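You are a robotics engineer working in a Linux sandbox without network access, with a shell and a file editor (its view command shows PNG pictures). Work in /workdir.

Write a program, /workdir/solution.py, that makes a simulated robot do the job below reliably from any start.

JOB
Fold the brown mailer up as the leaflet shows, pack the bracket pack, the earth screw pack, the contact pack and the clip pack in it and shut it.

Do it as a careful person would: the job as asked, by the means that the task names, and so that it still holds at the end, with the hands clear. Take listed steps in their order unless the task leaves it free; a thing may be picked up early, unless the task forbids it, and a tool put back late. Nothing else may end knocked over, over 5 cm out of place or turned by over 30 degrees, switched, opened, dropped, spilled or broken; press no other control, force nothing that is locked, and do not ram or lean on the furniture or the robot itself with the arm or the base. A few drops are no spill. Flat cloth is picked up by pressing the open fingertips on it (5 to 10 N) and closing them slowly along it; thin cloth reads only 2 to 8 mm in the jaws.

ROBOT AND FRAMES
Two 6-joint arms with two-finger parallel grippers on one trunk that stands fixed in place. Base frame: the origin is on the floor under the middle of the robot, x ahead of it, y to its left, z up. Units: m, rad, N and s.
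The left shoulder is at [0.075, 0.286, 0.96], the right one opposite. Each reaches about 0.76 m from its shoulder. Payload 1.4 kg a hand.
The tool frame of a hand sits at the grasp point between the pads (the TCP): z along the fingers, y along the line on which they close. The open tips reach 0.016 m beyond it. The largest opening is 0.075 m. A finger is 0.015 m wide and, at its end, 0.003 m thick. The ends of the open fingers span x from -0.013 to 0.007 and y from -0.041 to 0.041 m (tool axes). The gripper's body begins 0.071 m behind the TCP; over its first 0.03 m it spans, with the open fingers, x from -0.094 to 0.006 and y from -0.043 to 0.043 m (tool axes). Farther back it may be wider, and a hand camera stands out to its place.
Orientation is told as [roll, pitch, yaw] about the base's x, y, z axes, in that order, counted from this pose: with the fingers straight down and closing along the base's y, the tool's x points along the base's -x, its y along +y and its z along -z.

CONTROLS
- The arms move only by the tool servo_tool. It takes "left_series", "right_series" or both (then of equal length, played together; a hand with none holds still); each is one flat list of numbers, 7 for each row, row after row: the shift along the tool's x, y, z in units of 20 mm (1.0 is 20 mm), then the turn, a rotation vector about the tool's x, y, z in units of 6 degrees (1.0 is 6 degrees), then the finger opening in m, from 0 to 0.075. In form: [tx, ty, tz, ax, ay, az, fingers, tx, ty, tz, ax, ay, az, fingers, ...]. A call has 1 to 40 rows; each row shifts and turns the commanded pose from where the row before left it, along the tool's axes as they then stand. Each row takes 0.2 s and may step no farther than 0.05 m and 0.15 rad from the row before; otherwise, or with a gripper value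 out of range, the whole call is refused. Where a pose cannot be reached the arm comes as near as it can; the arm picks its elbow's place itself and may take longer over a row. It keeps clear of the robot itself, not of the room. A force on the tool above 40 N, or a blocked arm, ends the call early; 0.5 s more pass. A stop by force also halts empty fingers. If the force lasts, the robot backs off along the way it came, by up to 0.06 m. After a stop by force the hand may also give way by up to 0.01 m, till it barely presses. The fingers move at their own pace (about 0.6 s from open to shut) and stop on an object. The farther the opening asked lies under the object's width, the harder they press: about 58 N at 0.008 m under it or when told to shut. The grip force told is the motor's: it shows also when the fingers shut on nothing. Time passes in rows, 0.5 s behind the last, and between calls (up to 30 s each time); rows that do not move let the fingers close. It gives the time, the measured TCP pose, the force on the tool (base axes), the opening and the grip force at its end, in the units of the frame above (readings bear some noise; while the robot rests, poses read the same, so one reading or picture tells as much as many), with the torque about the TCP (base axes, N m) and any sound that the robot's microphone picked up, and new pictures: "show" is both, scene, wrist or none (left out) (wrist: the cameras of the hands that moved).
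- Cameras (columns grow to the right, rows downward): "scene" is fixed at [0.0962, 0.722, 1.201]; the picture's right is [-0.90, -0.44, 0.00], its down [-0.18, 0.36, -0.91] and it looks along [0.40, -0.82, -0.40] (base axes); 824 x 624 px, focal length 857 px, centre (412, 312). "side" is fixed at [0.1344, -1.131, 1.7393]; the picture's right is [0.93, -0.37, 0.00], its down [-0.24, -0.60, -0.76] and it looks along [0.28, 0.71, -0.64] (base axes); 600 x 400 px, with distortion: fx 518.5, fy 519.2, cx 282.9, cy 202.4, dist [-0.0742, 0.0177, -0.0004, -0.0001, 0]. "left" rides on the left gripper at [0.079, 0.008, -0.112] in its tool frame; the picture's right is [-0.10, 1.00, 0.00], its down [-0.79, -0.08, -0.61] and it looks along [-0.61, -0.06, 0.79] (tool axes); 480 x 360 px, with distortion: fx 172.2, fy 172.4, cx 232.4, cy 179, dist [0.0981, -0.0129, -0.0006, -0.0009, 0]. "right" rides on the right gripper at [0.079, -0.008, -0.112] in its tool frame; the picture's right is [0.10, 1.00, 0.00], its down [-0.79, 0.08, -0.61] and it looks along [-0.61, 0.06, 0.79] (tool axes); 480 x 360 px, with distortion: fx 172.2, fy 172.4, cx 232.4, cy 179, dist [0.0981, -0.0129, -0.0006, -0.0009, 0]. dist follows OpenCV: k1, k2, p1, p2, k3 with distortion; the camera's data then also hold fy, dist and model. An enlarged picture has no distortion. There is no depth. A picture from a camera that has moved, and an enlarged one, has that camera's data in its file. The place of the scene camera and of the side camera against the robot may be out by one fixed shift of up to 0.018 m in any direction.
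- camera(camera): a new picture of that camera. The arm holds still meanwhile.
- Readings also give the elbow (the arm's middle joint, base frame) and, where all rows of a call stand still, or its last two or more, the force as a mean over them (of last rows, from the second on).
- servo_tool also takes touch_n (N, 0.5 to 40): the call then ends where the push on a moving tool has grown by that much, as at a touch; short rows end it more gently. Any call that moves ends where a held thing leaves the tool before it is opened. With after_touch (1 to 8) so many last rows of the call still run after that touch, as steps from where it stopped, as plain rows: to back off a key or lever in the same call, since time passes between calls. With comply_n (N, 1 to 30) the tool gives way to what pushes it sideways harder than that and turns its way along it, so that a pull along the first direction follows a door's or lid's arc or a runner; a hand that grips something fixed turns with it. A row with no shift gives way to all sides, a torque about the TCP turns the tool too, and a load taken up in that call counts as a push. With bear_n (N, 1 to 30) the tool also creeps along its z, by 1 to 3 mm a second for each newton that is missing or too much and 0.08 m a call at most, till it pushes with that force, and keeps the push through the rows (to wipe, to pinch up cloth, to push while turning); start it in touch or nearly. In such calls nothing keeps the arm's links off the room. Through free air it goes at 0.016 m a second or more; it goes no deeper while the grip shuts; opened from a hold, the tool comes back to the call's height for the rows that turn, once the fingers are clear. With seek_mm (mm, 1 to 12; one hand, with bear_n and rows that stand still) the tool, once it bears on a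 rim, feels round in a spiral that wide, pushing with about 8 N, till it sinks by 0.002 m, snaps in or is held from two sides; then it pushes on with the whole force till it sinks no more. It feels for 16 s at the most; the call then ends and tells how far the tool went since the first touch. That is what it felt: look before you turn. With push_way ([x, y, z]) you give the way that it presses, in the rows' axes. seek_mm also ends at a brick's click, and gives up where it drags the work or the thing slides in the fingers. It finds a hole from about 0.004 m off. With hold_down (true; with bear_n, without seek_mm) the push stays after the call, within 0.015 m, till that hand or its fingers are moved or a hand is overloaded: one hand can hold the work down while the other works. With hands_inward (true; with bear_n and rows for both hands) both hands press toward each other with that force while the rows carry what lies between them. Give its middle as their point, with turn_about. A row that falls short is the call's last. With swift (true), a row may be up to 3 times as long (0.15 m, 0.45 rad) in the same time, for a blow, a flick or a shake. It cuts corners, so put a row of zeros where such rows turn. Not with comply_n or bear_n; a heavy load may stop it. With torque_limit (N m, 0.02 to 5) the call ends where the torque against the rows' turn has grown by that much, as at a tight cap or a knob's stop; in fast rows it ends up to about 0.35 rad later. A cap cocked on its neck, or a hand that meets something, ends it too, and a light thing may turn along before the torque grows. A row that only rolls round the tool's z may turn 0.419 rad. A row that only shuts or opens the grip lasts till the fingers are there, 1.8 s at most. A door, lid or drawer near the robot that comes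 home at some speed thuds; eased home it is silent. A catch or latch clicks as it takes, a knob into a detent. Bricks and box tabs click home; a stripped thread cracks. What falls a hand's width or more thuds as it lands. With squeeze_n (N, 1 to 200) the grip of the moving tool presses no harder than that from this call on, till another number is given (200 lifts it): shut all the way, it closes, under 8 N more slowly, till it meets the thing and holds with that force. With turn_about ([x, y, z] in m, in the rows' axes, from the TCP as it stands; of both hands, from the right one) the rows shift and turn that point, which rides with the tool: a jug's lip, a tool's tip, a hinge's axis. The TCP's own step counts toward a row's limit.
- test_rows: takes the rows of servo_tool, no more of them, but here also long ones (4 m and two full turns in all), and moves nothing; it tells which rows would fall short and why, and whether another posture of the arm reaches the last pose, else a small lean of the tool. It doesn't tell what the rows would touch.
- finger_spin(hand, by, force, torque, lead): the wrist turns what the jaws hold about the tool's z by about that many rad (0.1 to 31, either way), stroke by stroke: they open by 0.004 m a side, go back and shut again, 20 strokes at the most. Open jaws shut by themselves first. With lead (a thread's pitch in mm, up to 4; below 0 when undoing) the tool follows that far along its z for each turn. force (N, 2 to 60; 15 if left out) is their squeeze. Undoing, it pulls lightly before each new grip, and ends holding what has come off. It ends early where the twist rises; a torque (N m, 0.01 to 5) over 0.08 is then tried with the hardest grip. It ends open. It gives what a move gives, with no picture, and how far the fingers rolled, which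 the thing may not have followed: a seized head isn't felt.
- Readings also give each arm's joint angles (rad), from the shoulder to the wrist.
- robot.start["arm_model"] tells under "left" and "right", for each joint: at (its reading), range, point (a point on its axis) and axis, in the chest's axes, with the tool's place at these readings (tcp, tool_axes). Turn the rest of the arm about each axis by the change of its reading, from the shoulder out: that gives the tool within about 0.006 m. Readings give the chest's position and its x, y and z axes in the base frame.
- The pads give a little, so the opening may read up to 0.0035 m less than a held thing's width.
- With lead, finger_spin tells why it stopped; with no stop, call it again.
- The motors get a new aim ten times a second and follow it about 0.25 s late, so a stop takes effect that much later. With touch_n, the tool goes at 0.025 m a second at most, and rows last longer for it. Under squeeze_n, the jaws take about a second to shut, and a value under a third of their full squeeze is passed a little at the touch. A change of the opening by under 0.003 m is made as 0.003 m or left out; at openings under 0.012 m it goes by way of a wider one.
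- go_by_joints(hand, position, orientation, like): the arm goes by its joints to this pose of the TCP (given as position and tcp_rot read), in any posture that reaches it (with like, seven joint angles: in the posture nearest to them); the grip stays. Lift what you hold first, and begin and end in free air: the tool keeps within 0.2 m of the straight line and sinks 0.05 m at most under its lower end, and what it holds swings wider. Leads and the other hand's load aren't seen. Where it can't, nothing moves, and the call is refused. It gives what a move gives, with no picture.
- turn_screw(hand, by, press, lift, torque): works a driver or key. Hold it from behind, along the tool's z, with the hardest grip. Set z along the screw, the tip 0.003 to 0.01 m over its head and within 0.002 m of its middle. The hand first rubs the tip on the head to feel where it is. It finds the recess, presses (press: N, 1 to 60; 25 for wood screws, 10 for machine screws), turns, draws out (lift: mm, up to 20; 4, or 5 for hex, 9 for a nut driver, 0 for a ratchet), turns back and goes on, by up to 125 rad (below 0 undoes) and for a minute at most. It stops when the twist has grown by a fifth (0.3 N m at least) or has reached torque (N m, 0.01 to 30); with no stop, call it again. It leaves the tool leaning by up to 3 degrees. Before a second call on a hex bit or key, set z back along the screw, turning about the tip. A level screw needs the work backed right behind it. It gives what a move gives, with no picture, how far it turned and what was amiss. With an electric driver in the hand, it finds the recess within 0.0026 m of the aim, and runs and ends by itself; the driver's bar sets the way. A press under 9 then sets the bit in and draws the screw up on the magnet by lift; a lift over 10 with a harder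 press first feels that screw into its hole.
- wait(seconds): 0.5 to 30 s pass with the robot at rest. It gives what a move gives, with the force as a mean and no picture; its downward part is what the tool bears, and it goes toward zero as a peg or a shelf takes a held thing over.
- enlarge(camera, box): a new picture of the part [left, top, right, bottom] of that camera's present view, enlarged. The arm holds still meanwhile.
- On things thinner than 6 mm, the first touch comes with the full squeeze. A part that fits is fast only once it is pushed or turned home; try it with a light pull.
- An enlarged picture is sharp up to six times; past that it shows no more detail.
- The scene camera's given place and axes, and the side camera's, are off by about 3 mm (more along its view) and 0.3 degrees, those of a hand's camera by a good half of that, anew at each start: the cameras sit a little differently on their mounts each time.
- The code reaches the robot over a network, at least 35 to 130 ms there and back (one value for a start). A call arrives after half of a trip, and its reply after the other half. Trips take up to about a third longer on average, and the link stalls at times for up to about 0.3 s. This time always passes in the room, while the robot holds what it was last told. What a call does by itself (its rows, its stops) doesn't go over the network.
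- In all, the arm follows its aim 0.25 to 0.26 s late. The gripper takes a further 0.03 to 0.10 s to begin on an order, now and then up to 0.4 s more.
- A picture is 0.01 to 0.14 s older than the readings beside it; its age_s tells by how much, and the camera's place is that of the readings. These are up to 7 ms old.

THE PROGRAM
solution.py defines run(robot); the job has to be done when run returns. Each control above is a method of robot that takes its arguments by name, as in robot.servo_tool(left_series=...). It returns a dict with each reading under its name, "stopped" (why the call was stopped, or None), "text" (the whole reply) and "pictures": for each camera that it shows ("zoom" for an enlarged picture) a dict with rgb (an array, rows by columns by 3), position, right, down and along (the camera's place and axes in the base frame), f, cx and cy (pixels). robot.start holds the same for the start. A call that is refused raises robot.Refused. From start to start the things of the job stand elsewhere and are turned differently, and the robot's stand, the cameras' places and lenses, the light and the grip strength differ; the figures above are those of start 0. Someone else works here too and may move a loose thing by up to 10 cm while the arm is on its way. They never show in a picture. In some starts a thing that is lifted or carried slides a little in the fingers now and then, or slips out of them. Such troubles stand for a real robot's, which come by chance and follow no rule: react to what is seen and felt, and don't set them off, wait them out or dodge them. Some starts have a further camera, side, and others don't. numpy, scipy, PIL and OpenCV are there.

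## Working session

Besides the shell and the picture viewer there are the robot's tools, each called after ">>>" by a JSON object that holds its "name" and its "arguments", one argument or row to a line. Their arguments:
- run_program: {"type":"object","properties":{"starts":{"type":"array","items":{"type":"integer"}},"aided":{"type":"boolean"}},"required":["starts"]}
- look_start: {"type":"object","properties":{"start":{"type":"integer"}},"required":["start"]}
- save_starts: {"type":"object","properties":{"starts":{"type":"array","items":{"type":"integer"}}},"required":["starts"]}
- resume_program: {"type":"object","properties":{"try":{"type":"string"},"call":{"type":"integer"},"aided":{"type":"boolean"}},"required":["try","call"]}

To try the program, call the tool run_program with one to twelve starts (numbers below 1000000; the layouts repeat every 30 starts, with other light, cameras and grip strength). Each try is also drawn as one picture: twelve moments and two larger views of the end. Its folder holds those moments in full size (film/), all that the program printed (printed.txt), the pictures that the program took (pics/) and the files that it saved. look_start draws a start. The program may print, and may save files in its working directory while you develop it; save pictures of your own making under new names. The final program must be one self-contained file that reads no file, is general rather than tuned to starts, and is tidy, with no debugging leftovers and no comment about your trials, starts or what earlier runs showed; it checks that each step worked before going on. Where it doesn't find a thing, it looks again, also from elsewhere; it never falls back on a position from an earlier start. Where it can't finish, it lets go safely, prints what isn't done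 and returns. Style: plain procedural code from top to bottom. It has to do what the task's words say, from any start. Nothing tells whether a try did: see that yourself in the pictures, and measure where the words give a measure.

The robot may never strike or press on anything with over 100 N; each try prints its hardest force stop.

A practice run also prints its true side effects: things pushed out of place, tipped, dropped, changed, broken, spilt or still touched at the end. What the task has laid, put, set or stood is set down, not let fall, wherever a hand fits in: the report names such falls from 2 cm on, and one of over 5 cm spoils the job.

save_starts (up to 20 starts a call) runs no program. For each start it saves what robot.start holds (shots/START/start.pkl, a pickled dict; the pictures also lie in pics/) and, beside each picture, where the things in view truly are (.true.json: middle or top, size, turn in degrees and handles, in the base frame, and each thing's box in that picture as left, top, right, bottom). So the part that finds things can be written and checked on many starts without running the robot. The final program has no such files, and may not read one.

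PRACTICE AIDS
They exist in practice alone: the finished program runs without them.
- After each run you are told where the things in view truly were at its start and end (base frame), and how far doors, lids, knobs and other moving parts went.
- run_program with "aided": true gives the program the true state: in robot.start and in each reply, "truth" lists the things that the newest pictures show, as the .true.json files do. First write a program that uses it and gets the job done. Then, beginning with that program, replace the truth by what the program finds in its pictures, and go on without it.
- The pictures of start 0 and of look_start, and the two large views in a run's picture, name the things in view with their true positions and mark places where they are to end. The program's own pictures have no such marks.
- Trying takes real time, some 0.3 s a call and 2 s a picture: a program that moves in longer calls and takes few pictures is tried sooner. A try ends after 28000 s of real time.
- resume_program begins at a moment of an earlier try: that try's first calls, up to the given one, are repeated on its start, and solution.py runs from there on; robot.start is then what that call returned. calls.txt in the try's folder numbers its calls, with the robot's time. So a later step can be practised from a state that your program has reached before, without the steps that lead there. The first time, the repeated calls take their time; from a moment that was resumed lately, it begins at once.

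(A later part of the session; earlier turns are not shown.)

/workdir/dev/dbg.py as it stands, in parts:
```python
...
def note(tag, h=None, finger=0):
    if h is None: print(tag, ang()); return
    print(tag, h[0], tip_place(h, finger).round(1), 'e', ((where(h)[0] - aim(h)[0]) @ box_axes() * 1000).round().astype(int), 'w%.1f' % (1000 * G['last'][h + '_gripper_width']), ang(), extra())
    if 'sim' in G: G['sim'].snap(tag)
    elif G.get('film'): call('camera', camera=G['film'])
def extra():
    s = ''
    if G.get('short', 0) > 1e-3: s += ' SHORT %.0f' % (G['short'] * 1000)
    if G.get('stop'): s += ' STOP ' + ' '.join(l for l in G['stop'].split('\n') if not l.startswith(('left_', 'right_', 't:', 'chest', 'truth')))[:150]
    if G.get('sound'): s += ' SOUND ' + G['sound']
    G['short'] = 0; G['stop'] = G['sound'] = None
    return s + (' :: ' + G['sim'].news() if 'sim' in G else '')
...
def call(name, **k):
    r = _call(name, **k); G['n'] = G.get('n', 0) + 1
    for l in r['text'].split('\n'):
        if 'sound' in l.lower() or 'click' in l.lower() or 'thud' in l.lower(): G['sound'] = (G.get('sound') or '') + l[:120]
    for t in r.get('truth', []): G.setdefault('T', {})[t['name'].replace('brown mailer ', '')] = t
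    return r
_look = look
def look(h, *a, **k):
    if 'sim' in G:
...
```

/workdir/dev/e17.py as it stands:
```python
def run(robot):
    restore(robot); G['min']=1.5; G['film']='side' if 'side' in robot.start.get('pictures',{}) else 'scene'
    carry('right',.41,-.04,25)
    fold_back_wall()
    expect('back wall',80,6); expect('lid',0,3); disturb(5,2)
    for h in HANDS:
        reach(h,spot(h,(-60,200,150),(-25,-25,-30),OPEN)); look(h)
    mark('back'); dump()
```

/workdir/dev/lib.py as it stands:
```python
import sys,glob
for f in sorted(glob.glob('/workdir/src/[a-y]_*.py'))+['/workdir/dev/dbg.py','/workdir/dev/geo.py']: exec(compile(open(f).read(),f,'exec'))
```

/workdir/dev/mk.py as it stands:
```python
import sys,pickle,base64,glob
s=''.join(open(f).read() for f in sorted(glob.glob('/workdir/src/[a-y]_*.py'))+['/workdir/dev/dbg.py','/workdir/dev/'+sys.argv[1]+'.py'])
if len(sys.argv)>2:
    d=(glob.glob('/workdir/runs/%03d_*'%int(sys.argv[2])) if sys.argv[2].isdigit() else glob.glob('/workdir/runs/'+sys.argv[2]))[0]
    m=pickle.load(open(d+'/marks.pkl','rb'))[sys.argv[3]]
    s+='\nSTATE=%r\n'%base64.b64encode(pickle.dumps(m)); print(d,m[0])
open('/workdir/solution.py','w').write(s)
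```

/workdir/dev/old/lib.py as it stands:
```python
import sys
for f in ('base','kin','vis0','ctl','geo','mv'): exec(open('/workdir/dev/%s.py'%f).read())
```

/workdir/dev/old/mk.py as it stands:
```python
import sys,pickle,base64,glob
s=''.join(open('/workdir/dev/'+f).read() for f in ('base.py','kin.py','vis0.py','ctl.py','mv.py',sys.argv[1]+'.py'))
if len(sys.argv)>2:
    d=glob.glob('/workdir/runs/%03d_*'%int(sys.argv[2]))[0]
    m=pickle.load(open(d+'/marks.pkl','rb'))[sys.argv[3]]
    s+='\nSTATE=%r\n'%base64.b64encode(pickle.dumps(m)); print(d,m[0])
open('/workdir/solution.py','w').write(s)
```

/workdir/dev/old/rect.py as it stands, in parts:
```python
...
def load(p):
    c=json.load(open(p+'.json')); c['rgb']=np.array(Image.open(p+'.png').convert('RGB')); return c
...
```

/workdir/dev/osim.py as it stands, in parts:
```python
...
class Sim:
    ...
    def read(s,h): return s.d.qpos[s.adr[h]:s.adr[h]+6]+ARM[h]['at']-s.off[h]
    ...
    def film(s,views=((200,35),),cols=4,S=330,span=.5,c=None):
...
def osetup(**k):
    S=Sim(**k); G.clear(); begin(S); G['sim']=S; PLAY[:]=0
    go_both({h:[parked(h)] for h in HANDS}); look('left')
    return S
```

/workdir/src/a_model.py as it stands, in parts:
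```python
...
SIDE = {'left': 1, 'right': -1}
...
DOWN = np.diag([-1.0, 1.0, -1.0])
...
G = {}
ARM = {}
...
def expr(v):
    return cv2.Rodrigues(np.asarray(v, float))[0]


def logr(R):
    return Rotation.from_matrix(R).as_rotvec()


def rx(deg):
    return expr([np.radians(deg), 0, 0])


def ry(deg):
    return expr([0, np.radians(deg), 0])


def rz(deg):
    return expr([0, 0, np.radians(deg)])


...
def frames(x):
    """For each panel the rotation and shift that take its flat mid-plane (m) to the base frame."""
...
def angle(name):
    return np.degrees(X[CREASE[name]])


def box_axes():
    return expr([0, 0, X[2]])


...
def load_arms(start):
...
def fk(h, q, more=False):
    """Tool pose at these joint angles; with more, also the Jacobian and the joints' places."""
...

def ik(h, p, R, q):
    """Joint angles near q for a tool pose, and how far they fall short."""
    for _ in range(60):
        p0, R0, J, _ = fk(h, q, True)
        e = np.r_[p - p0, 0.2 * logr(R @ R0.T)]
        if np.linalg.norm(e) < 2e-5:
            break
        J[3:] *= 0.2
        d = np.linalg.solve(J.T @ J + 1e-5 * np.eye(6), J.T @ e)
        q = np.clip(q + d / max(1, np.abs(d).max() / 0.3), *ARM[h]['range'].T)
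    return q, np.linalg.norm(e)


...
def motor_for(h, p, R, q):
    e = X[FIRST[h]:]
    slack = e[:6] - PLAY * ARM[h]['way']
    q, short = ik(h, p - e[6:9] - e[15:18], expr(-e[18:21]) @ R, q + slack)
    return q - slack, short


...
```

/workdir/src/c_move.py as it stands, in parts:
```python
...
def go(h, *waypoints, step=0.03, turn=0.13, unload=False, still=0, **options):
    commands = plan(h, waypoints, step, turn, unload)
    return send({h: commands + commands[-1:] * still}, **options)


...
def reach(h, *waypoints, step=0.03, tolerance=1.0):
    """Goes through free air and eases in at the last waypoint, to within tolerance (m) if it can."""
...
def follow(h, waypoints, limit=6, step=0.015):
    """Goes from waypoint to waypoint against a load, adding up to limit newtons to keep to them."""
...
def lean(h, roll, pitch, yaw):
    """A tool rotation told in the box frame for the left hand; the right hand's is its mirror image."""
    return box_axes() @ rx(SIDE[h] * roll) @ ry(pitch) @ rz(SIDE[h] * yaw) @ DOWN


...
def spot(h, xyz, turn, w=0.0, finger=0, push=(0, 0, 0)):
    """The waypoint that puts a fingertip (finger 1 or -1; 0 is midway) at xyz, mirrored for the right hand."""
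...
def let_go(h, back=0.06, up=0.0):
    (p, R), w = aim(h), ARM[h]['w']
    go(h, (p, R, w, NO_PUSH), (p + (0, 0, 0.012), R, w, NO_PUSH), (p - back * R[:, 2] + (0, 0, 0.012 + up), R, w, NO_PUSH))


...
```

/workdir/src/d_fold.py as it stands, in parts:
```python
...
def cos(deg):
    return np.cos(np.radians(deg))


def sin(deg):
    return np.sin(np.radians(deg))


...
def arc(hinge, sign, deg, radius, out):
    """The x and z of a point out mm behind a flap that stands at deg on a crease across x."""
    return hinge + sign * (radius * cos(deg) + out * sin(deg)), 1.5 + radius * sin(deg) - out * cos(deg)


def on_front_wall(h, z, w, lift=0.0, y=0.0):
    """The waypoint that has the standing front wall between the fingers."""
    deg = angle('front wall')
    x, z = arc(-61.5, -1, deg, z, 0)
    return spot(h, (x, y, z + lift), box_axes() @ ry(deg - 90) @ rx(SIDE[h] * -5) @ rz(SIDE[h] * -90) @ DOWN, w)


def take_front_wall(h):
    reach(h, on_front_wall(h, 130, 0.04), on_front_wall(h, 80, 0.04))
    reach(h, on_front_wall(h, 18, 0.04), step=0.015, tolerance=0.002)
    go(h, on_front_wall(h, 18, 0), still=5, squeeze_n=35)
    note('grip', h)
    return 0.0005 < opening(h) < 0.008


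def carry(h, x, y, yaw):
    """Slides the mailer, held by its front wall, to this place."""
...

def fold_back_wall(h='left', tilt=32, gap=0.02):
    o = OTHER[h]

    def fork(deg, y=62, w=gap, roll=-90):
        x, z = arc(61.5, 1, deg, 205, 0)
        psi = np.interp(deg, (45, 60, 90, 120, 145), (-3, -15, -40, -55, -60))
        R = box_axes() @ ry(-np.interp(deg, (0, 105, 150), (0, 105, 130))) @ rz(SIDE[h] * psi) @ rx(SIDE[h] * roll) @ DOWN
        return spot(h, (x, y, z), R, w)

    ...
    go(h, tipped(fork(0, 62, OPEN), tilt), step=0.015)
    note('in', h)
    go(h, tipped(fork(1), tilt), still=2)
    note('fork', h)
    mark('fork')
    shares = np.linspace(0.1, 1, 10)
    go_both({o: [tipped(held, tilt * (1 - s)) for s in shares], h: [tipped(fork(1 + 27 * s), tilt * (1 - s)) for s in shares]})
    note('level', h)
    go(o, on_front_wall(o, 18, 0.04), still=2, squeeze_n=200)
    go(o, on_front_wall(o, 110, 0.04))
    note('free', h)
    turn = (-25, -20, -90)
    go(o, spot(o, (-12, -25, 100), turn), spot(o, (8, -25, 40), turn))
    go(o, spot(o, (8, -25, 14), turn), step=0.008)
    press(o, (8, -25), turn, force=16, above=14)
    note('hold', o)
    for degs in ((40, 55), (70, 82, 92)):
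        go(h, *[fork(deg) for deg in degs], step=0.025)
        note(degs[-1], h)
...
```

```bash
cd /workdir; head -14 runs/029_start20/printed.txt | cut -c1-420; ls runs/029_start20/pics | head -40; sed -n '139,160p' runs/029_start20/calls.txt | cut -c1-200
```

```text
tilt r [-31.   50.5 159.1] e [ 8 -5  2] w2.3 fwa=77 lfea=-4 rfea=-4 | 442 -62 123 a20 t30 
beside l [283.   80.1 122.7] e [  1 -10   8] w74.7 fwa=79 lfea=-4 rfea=-4 | 434 -62 125 a20 t31 
in l [274.   33.6  87.9] e [-4 -5  0] w74.7 fwa=79 lfea=-4 rfea=-4 | 434 -62 125 a20 t31 
fork l [275.7  32.9  72.6] e [0 0 0] w20.0 fwa=78 lfea=-4 rfea=-4 | 434 -62 124 a20 t31  STOP left hand out of reach, approached as far as the arm can: row 1 (row 1: the arm is stretched; short by 0.005 m and 0.035 rad) left joints allow a turn
MARK fork 147
level l [225.1  76.   60.5] e [ 79 -30 115] w20.2 bwa=-7 fwa=105 lfea=-4 llwi=13 li=-17 rfea=-4 | 404 -43 28 a23 t23  SHORT 433
free l [224.5  78.3  67.2] e [ 79 -27 122] w18.6 fwa=83 lfea=-4 llwi=5 li=-14 rfea=-5 rowa=4 | 405 -48 61 a25 t17 
hold r [ 36.1 -41.2  48.3] e [-3  1 -2] w2.3 bwa=-3 fwa=94 lfea=-6 llwi=-9 lowa=5 li=-55 rfea=-5 rowa=4 | 496 14 30 a16 t29  STOP right joints allow a turn about the tool's z of: [3.316, -0.873] stops so far: 3, the hardest at 49 N stopped in row 2 (right hand): the force on the 
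55 l [218.5  82.   47.2] e [121 -26 122] w12.3 fwa=82 lbea=8 lfea=-5 llwi=12 lowa=4 li=-28 rfea=-5 | 500 14 20 a15 t18  SHORT 444
92 l [201.   69.5   0.2] e [0 0 0] w19.6 bwa=26 fwa=68 lbea=11 lfea=-5 llwi=85 li=-35 rfea=-5 | 501 12 4 a13 t3  SHORT 459 STOP left hand out of reach, approached as far as the arm can: row 16 (row 16: joint 3 at its end (1 is at the shoulder); short by 0.008 m and 0.07 rad) le
MARK half 167
moved r [ -1.9  17.8 153.6] e [0 0 0] w48.4 bwa=16 fwa=54 lbea=5 lfea=-5 llwi=64 li=-27 rfea=-4 | 455 -48 7 a12 t3  SHORT 436 STOP right joints allow a turn about the tool's z of: [3.491, -0.698] stops so far: 3, the hardest at 49 N stopped in row 2 (left hand): the held thing lef
hold r [-30.8 193.8   8.2] e [-5  2 -7] w47.8 bwa=16 lbea=4 llwi=62 rfea=-4 riwa=10 rwto=5 | 457 -50 6 a13 t4 
90 l [147.   50.    9.4] e [0 0 0] w19.5 bwa=16 lbea=4 llwi=62 rfea=-4 riwa=10 rwto=5 | 457 -50 6 a13 t4  SHORT 456 STOP left hand out of reach, approached as far as the arm can: row 1 (row 1: joint 3 at its end (1 is at the shoulder); short by 0.012 m and 0.035 rad) lef
175_scene.json
175_scene.png
177_scene.json
177_scene.png
179_scene.json
179_scene.png
181_scene.json
181_scene.png
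183_scene.json
183_scene.png
186_scene.json
186_scene.png
197_scene.json
197_scene.png
199_scene.json
199_scene.png
201_scene.json
201_scene.png
205_scene.json
205_scene.png
213_scene.json
213_scene.png
215_scene.json
215_scene.png
217_scene.json
217_scene.png
219_scene.json
219_scene.png
222_scene.json
222_scene.png
225_scene.json
225_scene.png
228_left.json
228_left.png
230_right.json
230_right.png
139 205.0 s servo_tool
140 207.2 s servo_tool
141 207.3 s camera
142 212.0 s servo_tool
143 212.1 s camera
144 213.7 s servo_tool
145 213.8 s camera
146 215.1 s servo_tool
147 215.2 s camera
148 219.5 s servo_tool
149 219.6 s camera
150 220.8 s servo_tool
151 222.3 s servo_tool
152 222.4 s camera
153 224.7 s servo_tool
154 226.1 s servo_tool
155 227.7 s servo_tool
156 228.7 s servo_tool
157 229.8 s servo_tool
158 230.8 s servo_tool
159 231.9 s servo_tool
160 235.3 s servo_tool
```

```bash
cd /workdir; python - <<'EOF'
s=open('src/a_model.py').read()
s=s.replace('''def ik(h, p, R, q):
    """Joint angles near q for a tool pose, and how far they fall short."""
    for _ in range(60):
        p0, R0, J, _ = fk(h, q, True)
        e = np.r_[p - p0, 0.2 * logr(R @ R0.T)]
        if np.linalg.norm(e) < 2e-5:
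            break
        J[3:] *= 0.2
        d = np.linalg.solve(J.T @ J + 1e-5 * np.eye(6), J.T @ e)
        q = np.clip(q + d / max(1, np.abs(d).max() / 0.3), *ARM[h]['range'].T)
    return q, np.linalg.norm(e)
''','''def ik(h, p, R, q, spare=0.0):
    """Joint angles near q for a tool pose, keeping spare rad off the joints' ends, and how far they fall short."""
    low, high = ARM[h]['range'].T + spare * np.array([[1, 1, 5, 1, 1, 1], [-1] * 6])
    q = np.clip(q, low, high)
    for _ in range(60):
        p0, R0, J, _ = fk(h, q, True)
        e = np.r_[p - p0, 0.1 * logr(R @ R0.T)]
        J[3:] *= 0.1
        pull = J.T @ e
        J[:, ((q <= low) & (pull < 0)) | ((q >= high) & (pull > 0))] = 0
        d = np.linalg.solve(J.T @ J + (1e-6 + 0.01 * e @ e) * np.eye(6), J.T @ e)
        q = np.clip(q + d / max(1, np.abs(d).max() / 0.3), low, high)
        if np.abs(d).max() < 2e-5:
            break
    return q, np.linalg.norm(e)
''')
s=s.replace("expr(-e[18:21]) @ R, q + slack)","expr(-e[18:21]) @ R, q + slack, 0.07)")
open('src/a_model.py','w').write(s)
s=open('dev/dbg.py').read()
s=s.replace("    G['short'] = 0;","""    if G.get('tight'): s += ' TIGHT ' + ' '.join('%s%d:%.2f' % (*k, v) for k, v in sorted(G.pop('tight').items()))
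    G['short'] = 0;""")
s=s.replace("_look = look\n","""_command = command
def command(h):
    q = ARM[h]['q']; lo, hi = ARM[h]['range'].T
    for j, m in enumerate(np.minimum(q - lo, hi - q)):
        if m < (.6 if j == 2 else .16): G.setdefault('tight', {})[h[0], j + 1] = min(m, G.get('tight', {}).get((h[0], j + 1), 9))
    return _command(h)
_look = look
""")
open('dev/dbg.py','w').write(s)
s=open('src/d_fold.py').read()
s=s.replace("arc(61.5, 1, deg, 205, 0)","arc(61.5, 1, deg, np.interp(deg, (30, 90), (195, 205)), 0)").replace("(45, 60, 90, 120, 145), (-3, -15, -40, -55, -60)","(30, 60, 90, 120, 145), (8, -12, -40, -55, -60)")
open('src/d_fold.py','w').write(s)
EOF
python -c "
exec(open('/workdir/dev/lib.py').read())
st=pickle.load(open('/workdir/shots/20/start.pkl','rb')); load_arms(st); print(ARM['left']['range'].T, ARM['right']['range'].T)"
cat > /tmp/t.py <<'EOF'
exec(open('/workdir/dev/lib.py').read()); exec(open('/workdir/dev/osim.py').read())
S=osetup(box=(.40,.02,0),mu=.6,folds={'front wall':83})
take_front_wall('right'); carry('right',*eval(sys.argv[1])); note('carried','right')
fold_back_wall()
S.frames=S.frames[6:]; S.film(((200,25),),4,300,.8)
EOF
for b in .40,-.03,25 .40,-.04,35 ; do python /tmp/t.py $b | sed 's/r.f[-+]1.[01]>fw:[0-9]* *//g' | cut -c1-220; done
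```

```text
[[-2.5831 -1.5359  0.0349 -1.5359  0.0349 -2.0595]
 [ 3.0194  2.0595  3.0543  1.5359  3.1067  2.0595]] [[-2.5831 -1.5359  0.0349 -1.5359  0.0349 -2.0595]
 [ 3.0194  2.0595  3.0543  1.5359  3.1067  2.0595]]
grip r [-61.7   0.4  19.7] e [2 0 0] w2.7 fwa=83 | 402 20 0 a0 t0  :: 
carried r [-65.4   1.   20.9] e [-2 -1 -1] w2.7 fwa=83 | 399 -32 1 a25 t0  :: 
tilt r [-39.4  46.9 155.4] e [ 0 -1 -2] w2.7 fwa=82 | 430 -53 122 a29 t32  :: 
beside l [272.8  89.4 117.9] e [0 0 0] w75.0 fwa=81 | 428 -53 122 a30 t31  :: 
in l [268.8  38.   90.8] e [0 0 0] w75.0 fwa=81 | 428 -53 122 a30 t31  :: 
fork l [269.4  37.4  91.8] e [-1  1 -2] w20.0 fwa=82 | 428 -53 122 a30 t31  :: l.f+1.0>tf:0 l.f+1.1>tf:1 
level l [235.1  63.1  94.1] e [ 1  1 -2] w20.0 bwa=2 fwa=97 li=2 | 396 -32 17 a25 t14  TIGHT l4:0.10 :: l.f+1.1>tf:1 
free l [234.4  63.4  94.1] e [ 1  1 -2] w20.0 fwa=82 | 396 -31 17 a25 t15  :: l.f+1.1>tf:0 
hold r [ 14.3 -26.6   6.2] e [ 0  0 -3] w0.0 bwa=21 fwa=83 li=6 | 401 -28 0 a25 t0  :: l.f+1.0>lid:1 l.f+1.0>tf:1 l.f+1.1>lid:1 l.f+1.1>tf:1 r.f+1.0>base:20
55 l [179.   61.9 167. ] e [ 3  0 -2] w20.1 bwa=49 fwa=83 li=6 | 401 -28 0 a25 t0  :: l.f+1.0>lid:1 l.f+1.0>tf:1 l.f+1.1>lid:1 l.f+1.1>tf:1 r.f+1.0>base:21
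92 l [ 59.1  61.5 210.2] e [5 0 1] w20.1 bwa=85 fwa=83 li=6 tfl=2 | 401 -28 0 a25 t0  :: l.f+1.0>tf:1 l.f+1.1>tf:1 r.f+1.0>base:21
moved r [-30.6 202.  126.9] e [-1  1 -4] w48.0 bwa=48 fwa=83 | 401 -28 0 a25 t0  :: l.f+1.0>tf:1 l.f+1.1>tf:1 r.f+1.0>base:21
hold r [-31.5 202.9   4. ] e [0 0 0] w48.0 bwa=48 fwa=83 | 401 -28 0 a25 t0  :: r.f+1.0>riw:14 r.f-1.0>riw:11
90 l [ 66.   62.  209.9] e [4 0 0] w20.1 bwa=82 fwa=83 li=6 tfl=2 | 400 -28 1 a25 t0  :: l.f+1.0>tf:1 l.f+1.1>tf:1 r.f+1.0>riw:20 r.f-1.0>riw:15
120 l [-37.   60.2 185.2] e [ 4 -2  3] w20.1 bwa=112 fwa=83 li=6 | 399 -28 1 a25 t0  :: l.f+1.0>tf:1 l.f+1.1>tf:1 r.f+1.0>riw:21 r.f-1.0>riw:16
154 l [-120.9   59.1   99.6] e [ 2 -3  5] w20.1 bwa=144 fwa=83 lbea=-2 li=8 rbea=-2 | 399 -28 0 a25 t0  :: l.f+1.0>tf:2 r.f+1.0>riw:21 r.f-1.0>riw:16 WARN {'l.l5.0/slab': 7}
back l [ 90.1  62.2 206.6] e [0 0 0] w75.0 bwa=73 fwa=83 | 399 -28 0 a25 t0  :: l.f+1.0>tf:1 l.f+1.1>tf:0 r.f+1.0>riw:16 r.f-1.0>riw:13 WARN {'l.l5.0/slab': -3}
done l [ 76.1 394.6 225. ] e [0 0 0] w75.0 bwa=68 fwa=83 | 399 -28 0 a26 t0  :: l.f+1.0>tf:0 l.f+1.1>tf:0 r.f+1.0>riw:16 r.f-1.0>riw:13
grip r [-61.7   0.4  19.7] e [2 0 0] w2.7 fwa=83 | 402 20 0 a0 t0  :: 
carried r [-65.2   0.7  21. ] e [-1 -1 -1] w2.7 fwa=83 | 399 -41 1 a35 t0  :: 
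tilt r [-39.5  46.5 154.5] e [ 0 -1 -2] w2.7 fwa=80 | 434 -57 121 a39 t31  SHORT 4 TIGHT r4:0.07 :: 
beside l [272.8  89.4 117.9] e [0 0 0] w75.0 fwa=80 | 432 -57 121 a40 t31  :: 
in l [269.   38.3  90.9] e [0 0 0] w75.0 fwa=79 | 432 -57 121 a40 t31  :: 
fork l [269.1  37.6  90.9] e [-1  1 -3] w20.0 fwa=80 | 432 -57 121 a39 t30  :: l.f+1.1>tf:1 
level l [236.1  62.2  94.2] e [ 2  1 -2] w20.0 bwa=2 fwa=98 li=2 | 396 -43 17 a34 t14  SHORT 7 TIGHT l4:0.07 r4:0.14 :: l.f+1.0>tf:0 l.f+1.1>tf:1 
free l [235.5  62.4  94.6] e [ 1  1 -1] w20.0 fwa=82 | 396 -42 17 a35 t15  :: l.f+1.1>tf:1 
hold r [ 13.9 -24.9   6.2] e [ 0  0 -1] w0.0 bwa=22 fwa=83 li=6 | 401 -39 0 a34 t0  :: l.f+1.1>tf:1 r.f+1.0>base:21
55 l [178.7  62.2 166.5] e [ 3  0 -2] w20.1 bwa=48 fwa=83 li=6 | 401 -39 0 a34 t0  TIGHT l4:0.08 :: l.f+1.0>tf:1 l.f+1.1>tf:1 r.f+1.0>base:23
92 l [ 59.1  61.5 209.9] e [5 0 0] w20.1 bwa=85 fwa=83 li=6 | 401 -39 0 a34 t0  :: l.f+1.0>tf:1 l.f+1.1>tf:1 r.f+1.0>base:23
moved r [-32.6 201.5 124. ] e [-2  1 -7] w48.0 bwa=48 fwa=83 | 401 -40 0 a34 t0  :: l.f+1.0>tf:1 l.f+1.1>tf:1 r.f+1.0>base:23
hold r [-30.9 202.4   4. ] e [0 0 0] w48.0 bwa=48 fwa=83 | 401 -40 0 a35 t0  :: l.f+1.0>tf:0 l.f+1.1>tf:0 r.f+1.0>riw:11 r.f-1.0>riw:15
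90 l [ 65.8  61.7 209.6] e [4 0 0] w20.1 bwa=82 fwa=83 li=6 tfl=2 | 400 -40 1 a35 t0  :: l.f+1.0>tf:1 l.f+1.1>tf:1 r.f+1.0>riw:13 r.f-1.0>riw:16
120 l [-36.9  60.  184.8] e [ 4 -2  3] w20.1 bwa=112 fwa=83 li=6 | 399 -40 1 a35 t0  :: l.f+1.0>tf:2 l.f+1.1>tf:1 r.f+1.0>riw:13 r.f-1.0>riw:17
154 l [-120.6   60.    99.6] e [ 2 -2  6] w20.1 bwa=144 fwa=83 lbea=-2 li=8 rbea=-2 | 399 -40 0 a35 t0  :: l.f+1.0>tf:2 r.f+1.0>riw:12 r.f-1.0>riw:17 WARN {'l.l5.0/slab': 7}
back l [ 90.   62.2 206.5] e [0 0 0] w75.0 bwa=73 fwa=83 | 399 -40 0 a35 t0  :: l.f+1.0>tf:1 l.f+1.1>tf:0 r.f+1.0>riw:12 r.f-1.0>riw:18 WARN {'l.l5.0/slab': -3}
done l [149.2 383.6 225. ] e [0 0 0] w75.0 bwa=68 fwa=83 | 399 -40 0 a35 t0  :: l.f+1.0>tf:0 l.f+1.1>tf:0 r.f+1.0>riw:11 r.f-1.0>riw:18
```

```bash
cd /workdir; python - <<'EOF'
s=open('src/d_fold.py').read()
s=s.replace("np.interp(deg, (30, 90), (195, 205))","195").replace("(8, -12, -40, -55, -60)","(3, -12, -38, -50, -52)").replace("(0, 105, 150), (0, 105, 130)","(0, 100, 154), (0, 100, 126)").replace("gap=0.02","gap=0.024")
s=s.replace("def fork(deg, y=62, w=gap, roll=-90):","def fork(deg, y=62, w=gap):\n        roll = np.interp(deg, (5, 25, 60, 90), (-90, -80, -80, -90))")
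open('src/d_fold.py','w').write(s)
EOF
for b in .40,-.02,22 ; do python /tmp/t.py $b | sed 's/r.f[-+]1.[01]>fw:[0-9]* *//g' | cut -c1-220; done; sed -i "s/carry('right',.41,-.04,25)/carry('right',.40,-.02,22)/; s/; G\['film'\].*//" dev/e17.py; cd dev; python mk.py e17 28 g
```

```text
grip r [-61.7   0.4  19.7] e [2 0 0] w2.7 fwa=83 | 402 20 0 a0 t0  :: 
carried r [-65.3   1.1  20.8] e [-1 -1 -1] w2.7 fwa=83 | 399 -22 1 a22 t0  :: 
tilt r [-39.5  46.9 155.3] e [ 0 -1 -2] w2.7 fwa=82 | 429 -45 122 a26 t32  :: 
beside l [267.7  91.1 110.7] e [-5  2 -7] w75.0 fwa=81 | 426 -45 122 a27 t31  :: 
in l [268.7  37.8  90.8] e [0 0 0] w75.0 fwa=81 | 426 -45 122 a27 t31  :: 
fork l [269.4  37.4  91.4] e [ 0  1 -2] w24.0 fwa=81 | 426 -45 122 a27 t31  :: l.f+1.0>tf:0 l.f+1.1>tf:0 
level l [235.8  63.7  94.1] e [ 2  2 -2] w24.0 bwa=2 fwa=98 li=2 | 396 -22 18 a22 t14  :: l.f+1.1>tf:1 
free l [234.7  63.8  94. ] e [ 1  2 -2] w24.0 fwa=82 | 396 -22 17 a22 t15  :: l.f+1.1>tf:1 
hold r [ 14.1 -26.8   6.2] e [ 0  0 -3] w0.0 bwa=21 fwa=83 li=6 | 401 -19 0 a21 t0  :: l.f+1.1>lid:2 l.f+1.1>tf:1 r.f+1.0>base:20
55 l [176.3  63.9 160.8] e [ 3  2 -4] w24.1 bwa=49 fwa=83 li=6 | 401 -19 0 a21 t0  :: l.f+1.1>lid:2 l.f+1.1>tf:3 r.f+1.0>base:21
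92 l [ 59.7  62.3 200.1] e [5 0 1] w24.1 bwa=84 fwa=83 li=6 tfl=2 | 401 -19 0 a21 t0  :: l.f+1.0>tf:1 l.f+1.1>tf:2 r.f+1.0>base:21
moved r [-30.7 201.9 126.8] e [-1  1 -4] w48.0 bwa=48 fwa=83 | 401 -19 0 a21 t0  :: l.f+1.0>tf:2 l.f+1.1>tf:1 r.f+1.0>base:21
hold r [-31.5 202.9   4. ] e [0 0 0] w48.0 bwa=48 fwa=83 | 401 -19 0 a21 t0  :: l.f+1.1>tf:0 r.f+1.0>riw:14 r.f-1.0>riw:11
90 l [ 66.4  64.  198.7] e [ 5  2 -1] w24.1 bwa=82 fwa=83 li=6 rowa=2 | 400 -19 6 a22 t2  :: l.f+1.0>tf:0 l.f+1.1>tf:1 r.f+1.0>riw:21 r.f-1.0>riw:15
120 l [-30.8  62.2 175.2] e [5 0 2] w24.1 bwa=111 fwa=83 li=5 | 399 -19 0 a22 t0  :: l.f+1.0>tf:2 l.f+1.1>tf:1 r.f+1.0>riw:16 r.f-1.0>riw:13
154 l [-111.    59.3   95.8] e [ 3 -3  6] w24.1 bwa=144 fwa=83 lbea=-2 li=8 rbea=-2 | 399 -20 0 a22 t0  TIGHT l3:0.56 :: l.f+1.0>tf:2 l.f-1.1>tf:1 r.f+1.0>riw:21 r.f-1.0>riw:16
back l [ 88.9  62.1 198.1] e [0 0 0] w75.0 bwa=73 fwa=83 | 398 -20 0 a22 t0  TIGHT l3:0.59 :: l.f+1.0>tf:3 l.f+1.1>tf:0 l.f-1.1>tf:1 r.f+1.0>riw:30 r.f-1.0>riw:16 WARN {'l.l5.0/slab': 10}
done l [ 51.6 388.8 225. ] e [0 0 0] w75.0 bwa=68 fwa=83 | 398 -20 0 a22 t0  :: l.f+1.1>tf:0 r.f+1.0>riw:26 r.f-1.0>riw:16
/workdir/runs/028_start20 138
```

>>> {"name": "resume_program", "arguments": {
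  "try": "028_start20",
  "call": 138,
  "aided": true
}}

```text
start 20: the program ran to its end; ended at 278 s after 37 calls; force stops 0; side effects: none; picture: runs/030_start20/film.png
truly, at the start (base frame, m): brown mailer middle [0.391, 0.021, 0.741], turned -93.0 degrees; bracket pack middle [0.426, 0.355, 0.752], turned -137.0 degrees; brown mailer inside top [0.395, 0.021, 0.743], turned -93.0 degrees; earth screw pack middle [0.582, 0.207, 0.749], turned -159.0 degrees; contact pack middle [0.422, -0.367, 0.75], turned -88.0 degrees; clip pack middle [0.504, -0.269, 0.749], turned 121.0 degrees; brown mailer left front ear middle [0.306, 0.153, 0.741], turned to -0.0 degrees (shut 90.0, open 0.0); brown mailer front wall middle [0.298, 0.026, 0.741], turned to 0.0 degrees (shut 90.0, open 0.0); brown mailer left outer wall middle [0.398, 0.156, 0.741], turned to 0.0 degrees (shut 90.0, open 0.0); brown mailer right front ear middle [0.293, -0.101, 0.741], turned to -0.0 degrees (shut 90.0, open 0.0); brown mailer left wall top middle [0.399, 0.191, 0.741], turned to 0.0 degrees (shut 90.0, open 0.0); brown mailer right outer wall middle [0.384, -0.113, 0.741], turned to 0.0 degrees (shut 90.0, open 0.0); brown mailer right wall top middle [0.383, -0.148, 0.741], turned to 0.0 degrees (shut 90.0, open 0.0); brown mailer left inner wall middle [0.401, 0.225, 0.741], turned to 0.0 degrees (shut 90.0, open 0.0); brown mailer right inner wall middle [0.381, -0.182, 0.741], turned to 0.0 degrees (shut 90.0, open 0.0); brown mailer left back ear middle [0.489, 0.144, 0.741], turned to 0.0 degrees (shut 90.0, open 0.0)
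truly, at the end (base frame, m): brown mailer middle [0.393, -0.018, 0.741], turned -69.0 degrees; bracket pack middle [0.426, 0.355, 0.752], turned -137.0 degrees; brown mailer inside top [0.396, -0.016, 0.743], turned -69.0 degrees; earth screw pack middle [0.58, 0.215, 0.749], turned -172.0 degrees; contact pack middle [0.422, -0.367, 0.75], turned -88.0 degrees; clip pack middle [0.507, -0.272, 0.749], turned 115.0 degrees; brown mailer right front ear middle [0.376, -0.161, 0.771], turned to -4.2 degrees (shut 90.0, open 0.0); brown mailer left front ear middle [0.284, 0.076, 0.771], turned to -4.2 degrees (shut 90.0, open 0.0); brown mailer left lid wing middle [0.423, 0.118, 0.864], turned to 1.2 degrees (shut 90.0, open 0.0); brown mailer left inner wall middle [0.319, 0.172, 0.742], turned to -0.0 degrees (shut 90.0, open 0.0); brown mailer right lid wing middle [0.506, -0.098, 0.864], turned to 1.3 degrees (shut 90.0, open 0.0); brown mailer left wall top middle [0.331, 0.141, 0.742], turned to 0.1 degrees (shut 90.0, open 0.0); brown mailer right inner wall middle [0.466, -0.208, 0.742], turned to 0.4 degrees (shut 90.0, open 0.0); brown mailer right wall top middle [0.454, -0.176, 0.742], turned to -0.4 degrees (shut 90.0, open 0.0); brown mailer left outer wall middle [0.344, 0.108, 0.742], turned to 0.0 degrees (shut 90.0, open 0.0); brown mailer right outer wall middle [0.441, -0.144, 0.742], turned to 0.0 degrees (shut 90.0, open 0.0)
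truly, parts that move: brown mailer left front ear turns from 90 (shut) to 0 (open) degrees: -0 at the start, -4.2 to -0 on the way, -4.2 at the end; brown mailer front wall turns from 90 (shut) to 0 (open) degrees: 0 at the start, 0 to 97.3 on the way, 82.5 at the end; brown mailer left outer wall turns from 90 (shut) to 0 (open) degrees: 0 at the start, -0.5 to 2.3 on the way, 0 at the end; brown mailer right front ear turns from 90 (shut) to 0 (open) degrees: -0 at the start, -4.2 to -0 on the way, -4.2 at the end; brown mailer left wall top turns from 90 (shut) to 0 (open) degrees: 0 at the start, 0 to 0.3 on the way, 0.1 at the end; brown mailer right outer wall turns from 90 (shut) to 0 (open) degrees: 0 at the start, -0.3 to 1.7 on the way, 0 at the end; brown mailer right wall top turns from 90 (shut) to 0 (open) degrees: 0 at the start, -0.4 to 0.5 on the way, -0.4 at the end; brown mailer left inner wall turns from 90 (shut) to 0 (open) degrees: 0 at the start, 0 to 0 on the way, -0 at the end
tilt r [-31.8  49.7 158.8] e [ 7 -4  2] w2.3 fwa=78 lfea=-4 rfea=-4 | 429 -43 123 a17 t31 
beside l [273.8  80.5 126.8] e [ 2 -9  9] w74.7 fwa=79 lfea=-4 rfea=-4 | 423 -44 125 a17 t31 
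in l [269.   31.1 100.6] e [ 0 -7 10] w74.7 fwa=79 lfea=-4 rfea=-4 | 423 -44 125 a17 t31 
fork l [271.2  30.3 101.2] e [ 1 -6  7] w23.9 fwa=82 lfea=-4 rfea=-4 | 424 -44 128 a17 t30 
MARK fork 143
level l [228.4  58.7  82.9] e [ -5  -3 -15] w23.9 bwa=2 fwa=97 lfea=-4 lowa=2 li=2 rfea=-4 | 388 -24 16 a21 t13 
free l [229.2  58.2  88.1] e [ -4  -4 -10] w23.9 bwa=2 fwa=83 lfea=-4 li=2 rfea=-4 | 391 -19 16 a20 t14 
hold r [ 11.4 -20.4   4.3] e [-4 -3 -7] w0.0 bwa=19 fwa=82 lfea=-4 llwi=3 li=10 rfea=-4 | 396 -16 0 a20 t0 
55 l [175.3  63.6 157.9] e [ 2  2 -7] w24.1 bwa=46 fwa=82 lfea=-4 li=10 rfea=-4 | 396 -16 0 a20 t0 
92 l [ 55.9  64.1 199. ] e [ 2  2 -1] w24.1 bwa=84 fwa=82 lfea=-4 li=10 | 396 -16 0 a20 t0 
MARK half 158
moved r [-26.1 204.4 132.2] e [ 4 -1  1] w47.7 bwa=47 li=3 rfea=-4 | 393 -18 1 a21 t1 
hold r [-35.5 204.3   1.4] e [-4  0 -3] w47.8 bwa=48 li=3 rfea=-4 | 392 -18 1 a21 t0 
90 l [ 61.9  64.5 198.4] e [ 1  3 -2] w24.1 li=7 rfea=-4 rowa=2 | 392 -18 6 a21 t3 
120 l [-38.4  67.7 170.2] e [-2  6 -3] w24.1 lfea=-4 li=7 rfea=-4 | 392 -18 1 a21 t0 
154 l [-112.    68.8   91.4] e [2 7 1] w24.4 fwa=82 lfea=-4 li=20 rfea=-4 tfl=-6 | 392 -18 1 a21 t0  TIGHT l3:0.54
back l [ 87.1  62.7 198.9] e [-1  1  1] w75.0 li=8 rfea=-4 | 392 -18 1 a21 t0  TIGHT l3:0.57
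done l [ 65.7 387.3 222.3] e [14 -2 -3] w75.0 bwa=79 fwa=82 li=8 rfea=-4 | 392 -18 1 a21 t0 
 look#0 l True 0.85 moved [ 0.8 -6.4  1.2] fwa=84/? bwa=80/? li=5/? lfea=-0/-4 rfea=0/-4
 look#1 r True 0.84 moved [0.9 2.7 1.3] fwa=84/? bwa=79/? li=6/? lfea=-0/-4 rfea=0/-4
MARK back 175
```

```bash
cd /workdir
ls -la dev/old /tmp/*.py | head -60; grep -l -i "ear" dev/old/* /tmp/*.py
```

```text
-rw-r--r-- 1 agent agent 1268 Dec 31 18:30 /tmp/a.py
-rw-r--r-- 1 agent agent  418 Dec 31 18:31 /tmp/b.py
-rw-r--r-- 1 agent agent 1809 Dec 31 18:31 /tmp/c.py
-rw-r--r-- 1 agent agent  878 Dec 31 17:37 /tmp/c1.py
-rw-r--r-- 1 agent agent  738 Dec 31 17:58 /tmp/c2.py
-rw-r--r-- 1 agent agent 1058 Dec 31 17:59 /tmp/c3.py
-rw-r--r-- 1 agent agent 1134 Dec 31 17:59 /tmp/c4.py
-rw-r--r-- 1 agent agent 1435 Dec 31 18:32 /tmp/d.py
-rw-r--r-- 1 agent agent  816 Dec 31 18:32 /tmp/e.py
-rw-r--r-- 1 agent agent  828 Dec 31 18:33 /tmp/f.py
-rw-r--r-- 1 agent agent  945 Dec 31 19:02 /tmp/g.py
-rw-r--r-- 1 agent agent 1287 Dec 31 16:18 /tmp/geo.py
-rw-r--r-- 1 agent agent 1610 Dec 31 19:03 /tmp/h.py
-rw-r--r-- 1 agent agent  719 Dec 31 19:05 /tmp/i.py
-rw-r--r-- 1 agent agent  858 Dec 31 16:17 /tmp/mont.py
-rw-r--r-- 1 agent agent  161 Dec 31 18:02 /tmp/o1.py
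-rw-r--r-- 1 agent agent  944 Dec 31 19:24 /tmp/r.py
-rw-r--r-- 1 agent agent  883 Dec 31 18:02 /tmp/r1.py
-rw-r--r-- 1 agent agent  294 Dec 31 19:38 /tmp/t.py

dev/old:
total 124
drwxr-xr-x 2 agent agent  4096 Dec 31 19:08 .
drwxr-xr-x 3 agent agent  4096 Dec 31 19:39 ..
-rw-r--r-- 1 agent agent  2280 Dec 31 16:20 base.py
-rw-r--r-- 1 agent agent  8636 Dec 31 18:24 ctl.py
-rw-r--r-- 1 agent agent   841 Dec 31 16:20 e1.py
-rw-r--r-- 1 agent agent   470 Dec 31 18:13 e10.py
-rw-r--r-- 1 agent agent   149 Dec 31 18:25 e11.py
-rw-r--r-- 1 agent agent  1749 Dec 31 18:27 e12.py
-rw-r--r-- 1 agent agent  1173 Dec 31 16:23 e2.py
-rw-r--r-- 1 agent agent  1245 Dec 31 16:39 e3.py
-rw-r--r-- 1 agent agent  1124 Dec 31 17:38 e4.py
-rw-r--r-- 1 agent agent  1332 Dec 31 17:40 e5.py
-rw-r--r-- 1 agent agent  1307 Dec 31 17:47 e6.py
-rw-r--r-- 1 agent agent   984 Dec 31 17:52 e7.py
-rw-r--r-- 1 agent agent  2218 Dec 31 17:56 e8.py
-rw-r--r-- 1 agent agent   546 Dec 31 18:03 e9.py
-rw-r--r-- 1 agent agent  2303 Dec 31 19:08 geo.py
-rw-r--r-- 1 agent agent  1549 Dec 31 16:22 kin.py
-rw-r--r-- 1 agent agent   102 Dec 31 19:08 lib.py
-rw-r--r-- 1 agent agent   398 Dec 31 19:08 mk.py
-rw-r--r-- 1 agent agent  5812 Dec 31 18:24 mv.py
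-rw-r--r-- 1 agent agent 12657 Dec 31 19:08 osim.py
-rw-r--r-- 1 agent agent  1456 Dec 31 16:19 rect.py
-rw-r--r-- 1 agent agent  5465 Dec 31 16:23 vis0.py
dev/old/osim.py
dev/old/vis0.py
/tmp/c3.py
/tmp/c4.py
```

View /workdir/runs/030_start20/film.png

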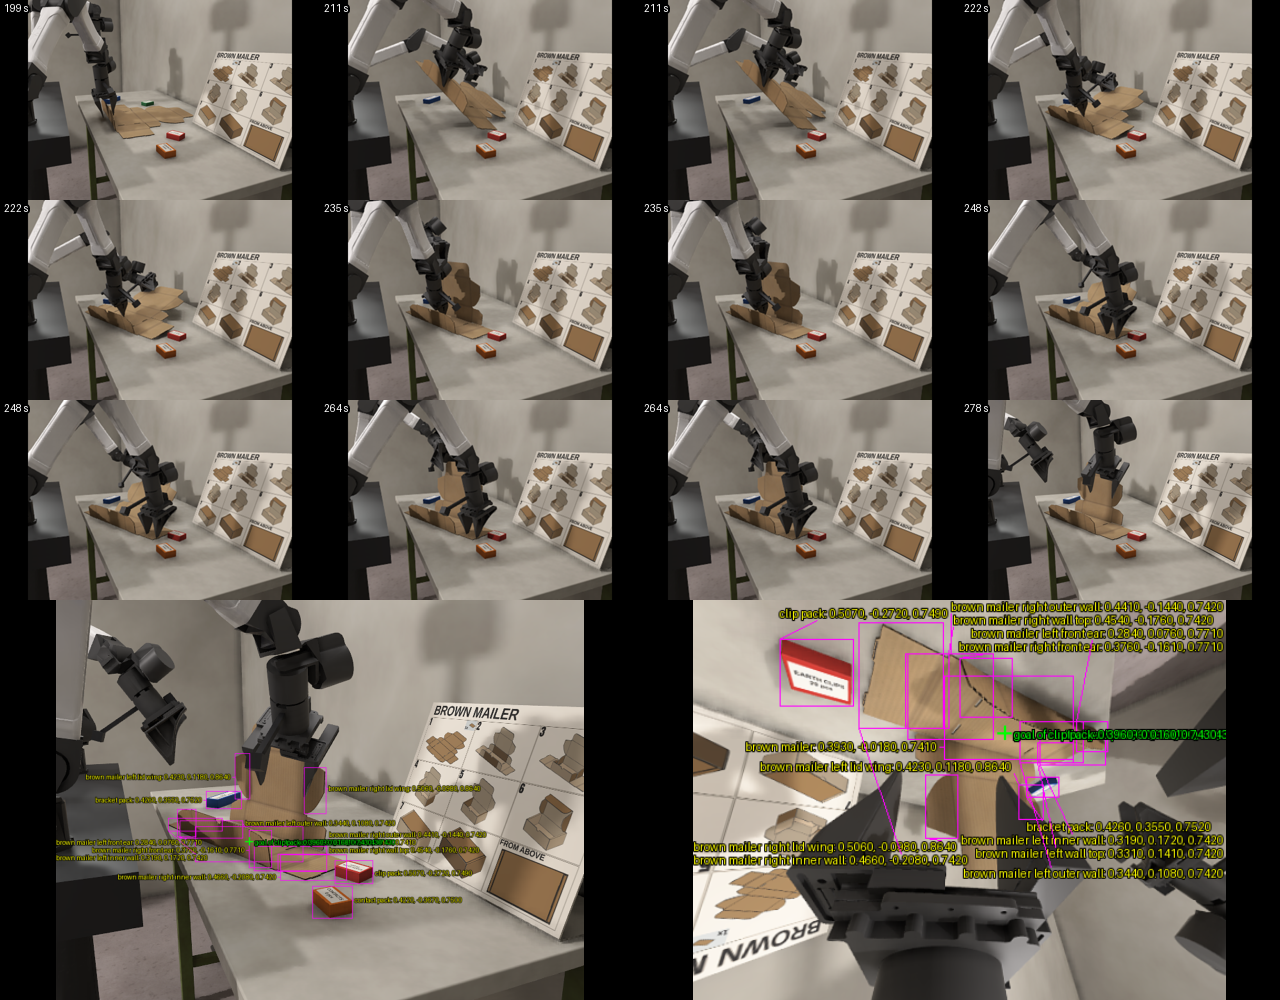

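```bash
cd /workdir; python - <<'EOF'
s=open('src/d_fold.py').read()
s=s.replace('''def on_front_wall(h, z, w, lift=0.0, y=0.0):
    """The waypoint that has the standing front wall between the fingers."""
    deg = angle('front wall')
    x, z = arc(-61.5, -1, deg, z, 0)
    return spot(h, (x, y, z + lift), box_axes() @ ry(deg - 90) @ rx(SIDE[h] * -5) @ rz(SIDE[h] * -90) @ DOWN, w)


def take_front_wall(h):
    reach(h, on_front_wall(h, 130, 0.04), on_front_wall(h, 80, 0.04))
''','''def on_front_wall(h, z, w, lift=0.0):
    """The waypoint that has the standing front wall between the fingers."""
    deg, (y, roll) = angle('front wall'), G['hold']
    x, z = arc(-61.5, -1, deg, z, 0)
    return spot(h, (x, y, z + lift), box_axes() @ ry(deg - 90) @ rx(SIDE[h] * roll) @ rz(SIDE[h] * -90) @ DOWN, w)


def leave_front_wall(h):
    go(h, on_front_wall(h, 18, 0.03), still=2, squeeze_n=200)
    go(h, on_front_wall(h, 110, 0.03))


def take_front_wall(h, y=0.0, roll=-5):
    G['hold'] = y, roll
    reach(h, on_front_wall(h, 130, 0.04), on_front_wall(h, 80, 0.04))
''')
s=s.replace('''    go(o, on_front_wall(o, 18, 0.04), still=2, squeeze_n=200)
    go(o, on_front_wall(o, 110, 0.04))
''','''    leave_front_wall(o)
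''')
s+='''

def sweep_ear(h, end, goal):
    """The shut fingers push an ear round its crease to goal degrees, while the other hand holds the mailer."""
    s = 1 if end == 'back' else -1
    wall, start = angle(end + ' wall'), angle(f'{h} {end} ear')

    def at(deg, out=6.0, up=0.0, force=0.0):
        fold = wall - (np.interp(deg, (0, 60, 150), (0, 0, 12)) if s > 0 else 0) * force / 1.4
        inward, side = np.array([-s * sin(fold), 0, cos(fold)]), np.array([0, 1.0, 0])
        x, z = arc(61.5 * s, s, fold, 24 if s > 0 else 32, 0)
        normal = sin(deg) * side - cos(deg) * inward
        point = (x, 100, z + up) + 40 * (cos(deg) * side + sin(deg) * inward) + out * normal
        if s > 0:
            turn = np.interp(deg, (30, 90, 150), (-54, -45, -36)), np.interp(deg, (20, 90, 150), (0, -15, -27)), -90
            R = box_axes() @ ry(turn[1]) @ rx(SIDE[h] * turn[0]) @ rz(SIDE[h] * turn[2]) @ DOWN
        else:
            R = lean(h, -15, np.interp(deg, (60, 150), (-27, -8)), 0)
        return spot(h, point, R, 0.0, 0, -force * normal)

    first = at(start, 22)
    away = first[0] - 0.09 * first[1][:, 2]
    reach(h, (away + (0, 0, 0.05), *first[1:]), (away, *first[1:]), first)
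    note('behind', h)
    degs = np.r_[np.arange(start, goal - 25, 12), goal - 20]
    for part in np.array_split(degs, 3):
        go(h, *[at(deg, force=1.4) for deg in part], step=0.012)
        note('%.0f' % part[-1], h)
    follow(h, [at(goal - 8, force=1.4), at(goal, force=1.4), at(goal, force=1.4)], limit=2)
    call('wait', seconds=3)
    go(h, *[at(deg, 10) for deg in np.arange(goal - 15, 70, -15)], at(75, 25), at(75, 25, 40), step=0.015, unload=True)
    note('done', h)
    let_go(h, 0.06)
'''
open('src/d_fold.py','w').write(s)
EOF
cat > /tmp/t.py <<'EOF'
exec(open('/workdir/dev/lib.py').read()); exec(open('/workdir/dev/osim.py').read())
S=osetup(box=eval(sys.argv[1]),mu=.6,folds={'front wall':82,'back wall':82,'lid':6})
take_front_wall('right',55,-25); look('left')
sweep_ear('left','back',160); look('left'); sweep_ear('left','front',160)
S.frames=S.frames[1:]; S.film(((140,35),),4,380,.55)
EOF
for b in .40,0,0 ; do python /tmp/t.py $b | sed 's/r.f[-+]1.[01]>fw:[0-9]* *//g' | cut -c1-220; done
```

```text
grip r [-63.8  54.6  21.1] e [0 0 0] w2.7 bwa=81 fwa=82 li=6 | 400 1 0 a0 t0  :: 
behind l [ 87.1 139.6  25.1] e [0 0 0] w0.0 bwa=81 fwa=81 li=6 | 401 2 0 a1 t0  :: 
48 l [ 51.8 142.6  35.9] e [11 11  3] w0.0 bwa=100 fwa=86 lbea=11 llwi=8 li=3 tfl=-2 | 401 2 6 a0 t4  :: l.f-1.0>lbe:2 l.f-1.1>lbe:2 l.f-1.2>llw:8 r.l3.2>tf:1
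96 l [ 31.  108.   36.3] e [ 3  6 -1] w0.0 bwa=93 fwa=89 lbea=77 llwi=85 li=8 | 403 -2 10 a-1 t7  :: l.f-1.0>lbe:1 l.f-1.1>lbe:3 l.f-1.2>llw:10 r.l3.2>tf:1
140 l [ 64.3 102.2  41.7] e [21 28  4] w0.0 bwa=93 fwa=84 lbea=76 llwi=103 lowa=-2 li=13 rowa=3 | 413 -10 10 a-6 t5  :: l.f+1.2>llw:10 l.f-1.0>lbe:1 l.f-1.1>lbe:3 l.f-1.2>llw:2 r.l3.2>tf:1
follow l [ 72.7 100.2  40.5] e [23 32  5] w0.0 bwa=93 fwa=83 lbea=75 llwi=104 lowa=-2 li=15 rowa=3 | 416 -16 8 a-7 t4  :: l.f+1.2>llw:10 l.f-1.1>lbe:0 l.f-1.2>llw:1 r.l3.2>tf:0
follow l [76.6 93.8 39.3] e [23 28  6] w0.0 bwa=93 fwa=82 lbea=75 llwi=105 lowa=-3 li=16 rowa=3 | 419 -21 8 a-8 t4  :: l.f+1.2>llw:12 l.f-1.2>llw:1 r.l3.2>tf:0
follow l [75.9 92.2 39.2] e [22 27  6] w0.0 bwa=93 fwa=82 lbea=75 llwi=105 lowa=-3 li=16 rowa=3 | 419 -23 8 a-8 t4  :: l.f+1.2>llw:10 l.f-1.2>llw:1 
done l [ 33.7 134.1  73.8] e [0 0 0] w0.0 bwa=81 fwa=82 lbea=40 llwi=52 li=6 | 403 -8 3 a-0 t1  :: l.f+1.2>llw:10 l.f-1.0>lbe:1 l.f-1.1>lbe:3 l.f-1.2>llw:2 r.l3.2>tf:1
behind l [-87.9 140.   32.2] e [0 0 0] w0.0 bwa=81 fwa=82 lbea=40 llwi=52 li=6 | 400 -5 0 a0 t0  TIGHT l3:0.40 :: WARN {'l.l5.4/slab': -18}
48 l [-38.5 129.6  40.9] e [ 2 -2  2] w0.0 bwa=81 fwa=82 lbea=40 lfea=53 llwi=52 li=6 | 404 -5 1 a-1 t0  TIGHT l3:0.45 :: l.f-1.0>lfe:3 l.f-1.1>lfe:2 WARN {'l.l5.4/slab': -1}
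96 l [-26.9 104.5  40.3] e [-1  3  0] w0.0 bwa=81 fwa=82 lbea=40 lfea=94 llwi=52 li=6 | 404 -6 0 a-1 t0  :: l.f-1.0>lfe:2 l.f-1.1>lfe:2 
140 l [-38.7  77.7  36.5] e [-2  4 -2] w0.0 bwa=79 fwa=82 lbea=40 lfea=149 llwi=52 li=6 | 403 -6 0 a-1 t0  :: l.f+1.2>llw:0 l.f-1.0>lfe:1 l.f-1.1>lfe:3 
follow l [-44.6  71.6  35.7] e [-2  4 -2] w0.0 bwa=80 fwa=82 lbea=40 lfea=160 llwi=52 li=6 | 402 -5 0 a-0 t0  :: l.f-1.0>lfe:1 l.f-1.1>lfe:2 
follow l [-48.1  65.7  35.5] e [-1  1 -1] w0.0 bwa=80 fwa=82 lbea=40 lfea=166 llwi=52 li=6 | 402 -5 0 a-0 t0  :: l.f-1.0>lfe:1 l.f-1.1>lfe:2 
follow l [-47.1  64.9  36.3] e [ 0  0 -1] w0.0 bwa=80 fwa=82 lbea=40 lfea=165 llwi=52 li=6 | 402 -5 0 a0 t0  :: l.f-1.0>lfe:0 l.f-1.1>lfe:1 
done l [-34.7 133.6  79.8] e [ 0 -1  0] w0.0 bwa=81 fwa=82 lbea=40 lfea=87 llwi=52 li=6 | 401 -4 0 a0 t0  :: l.f+1.2>llw:0 l.f-1.0>lfe:0 l.f-1.1>lfe:1 l.l5.0>llw:0 
```

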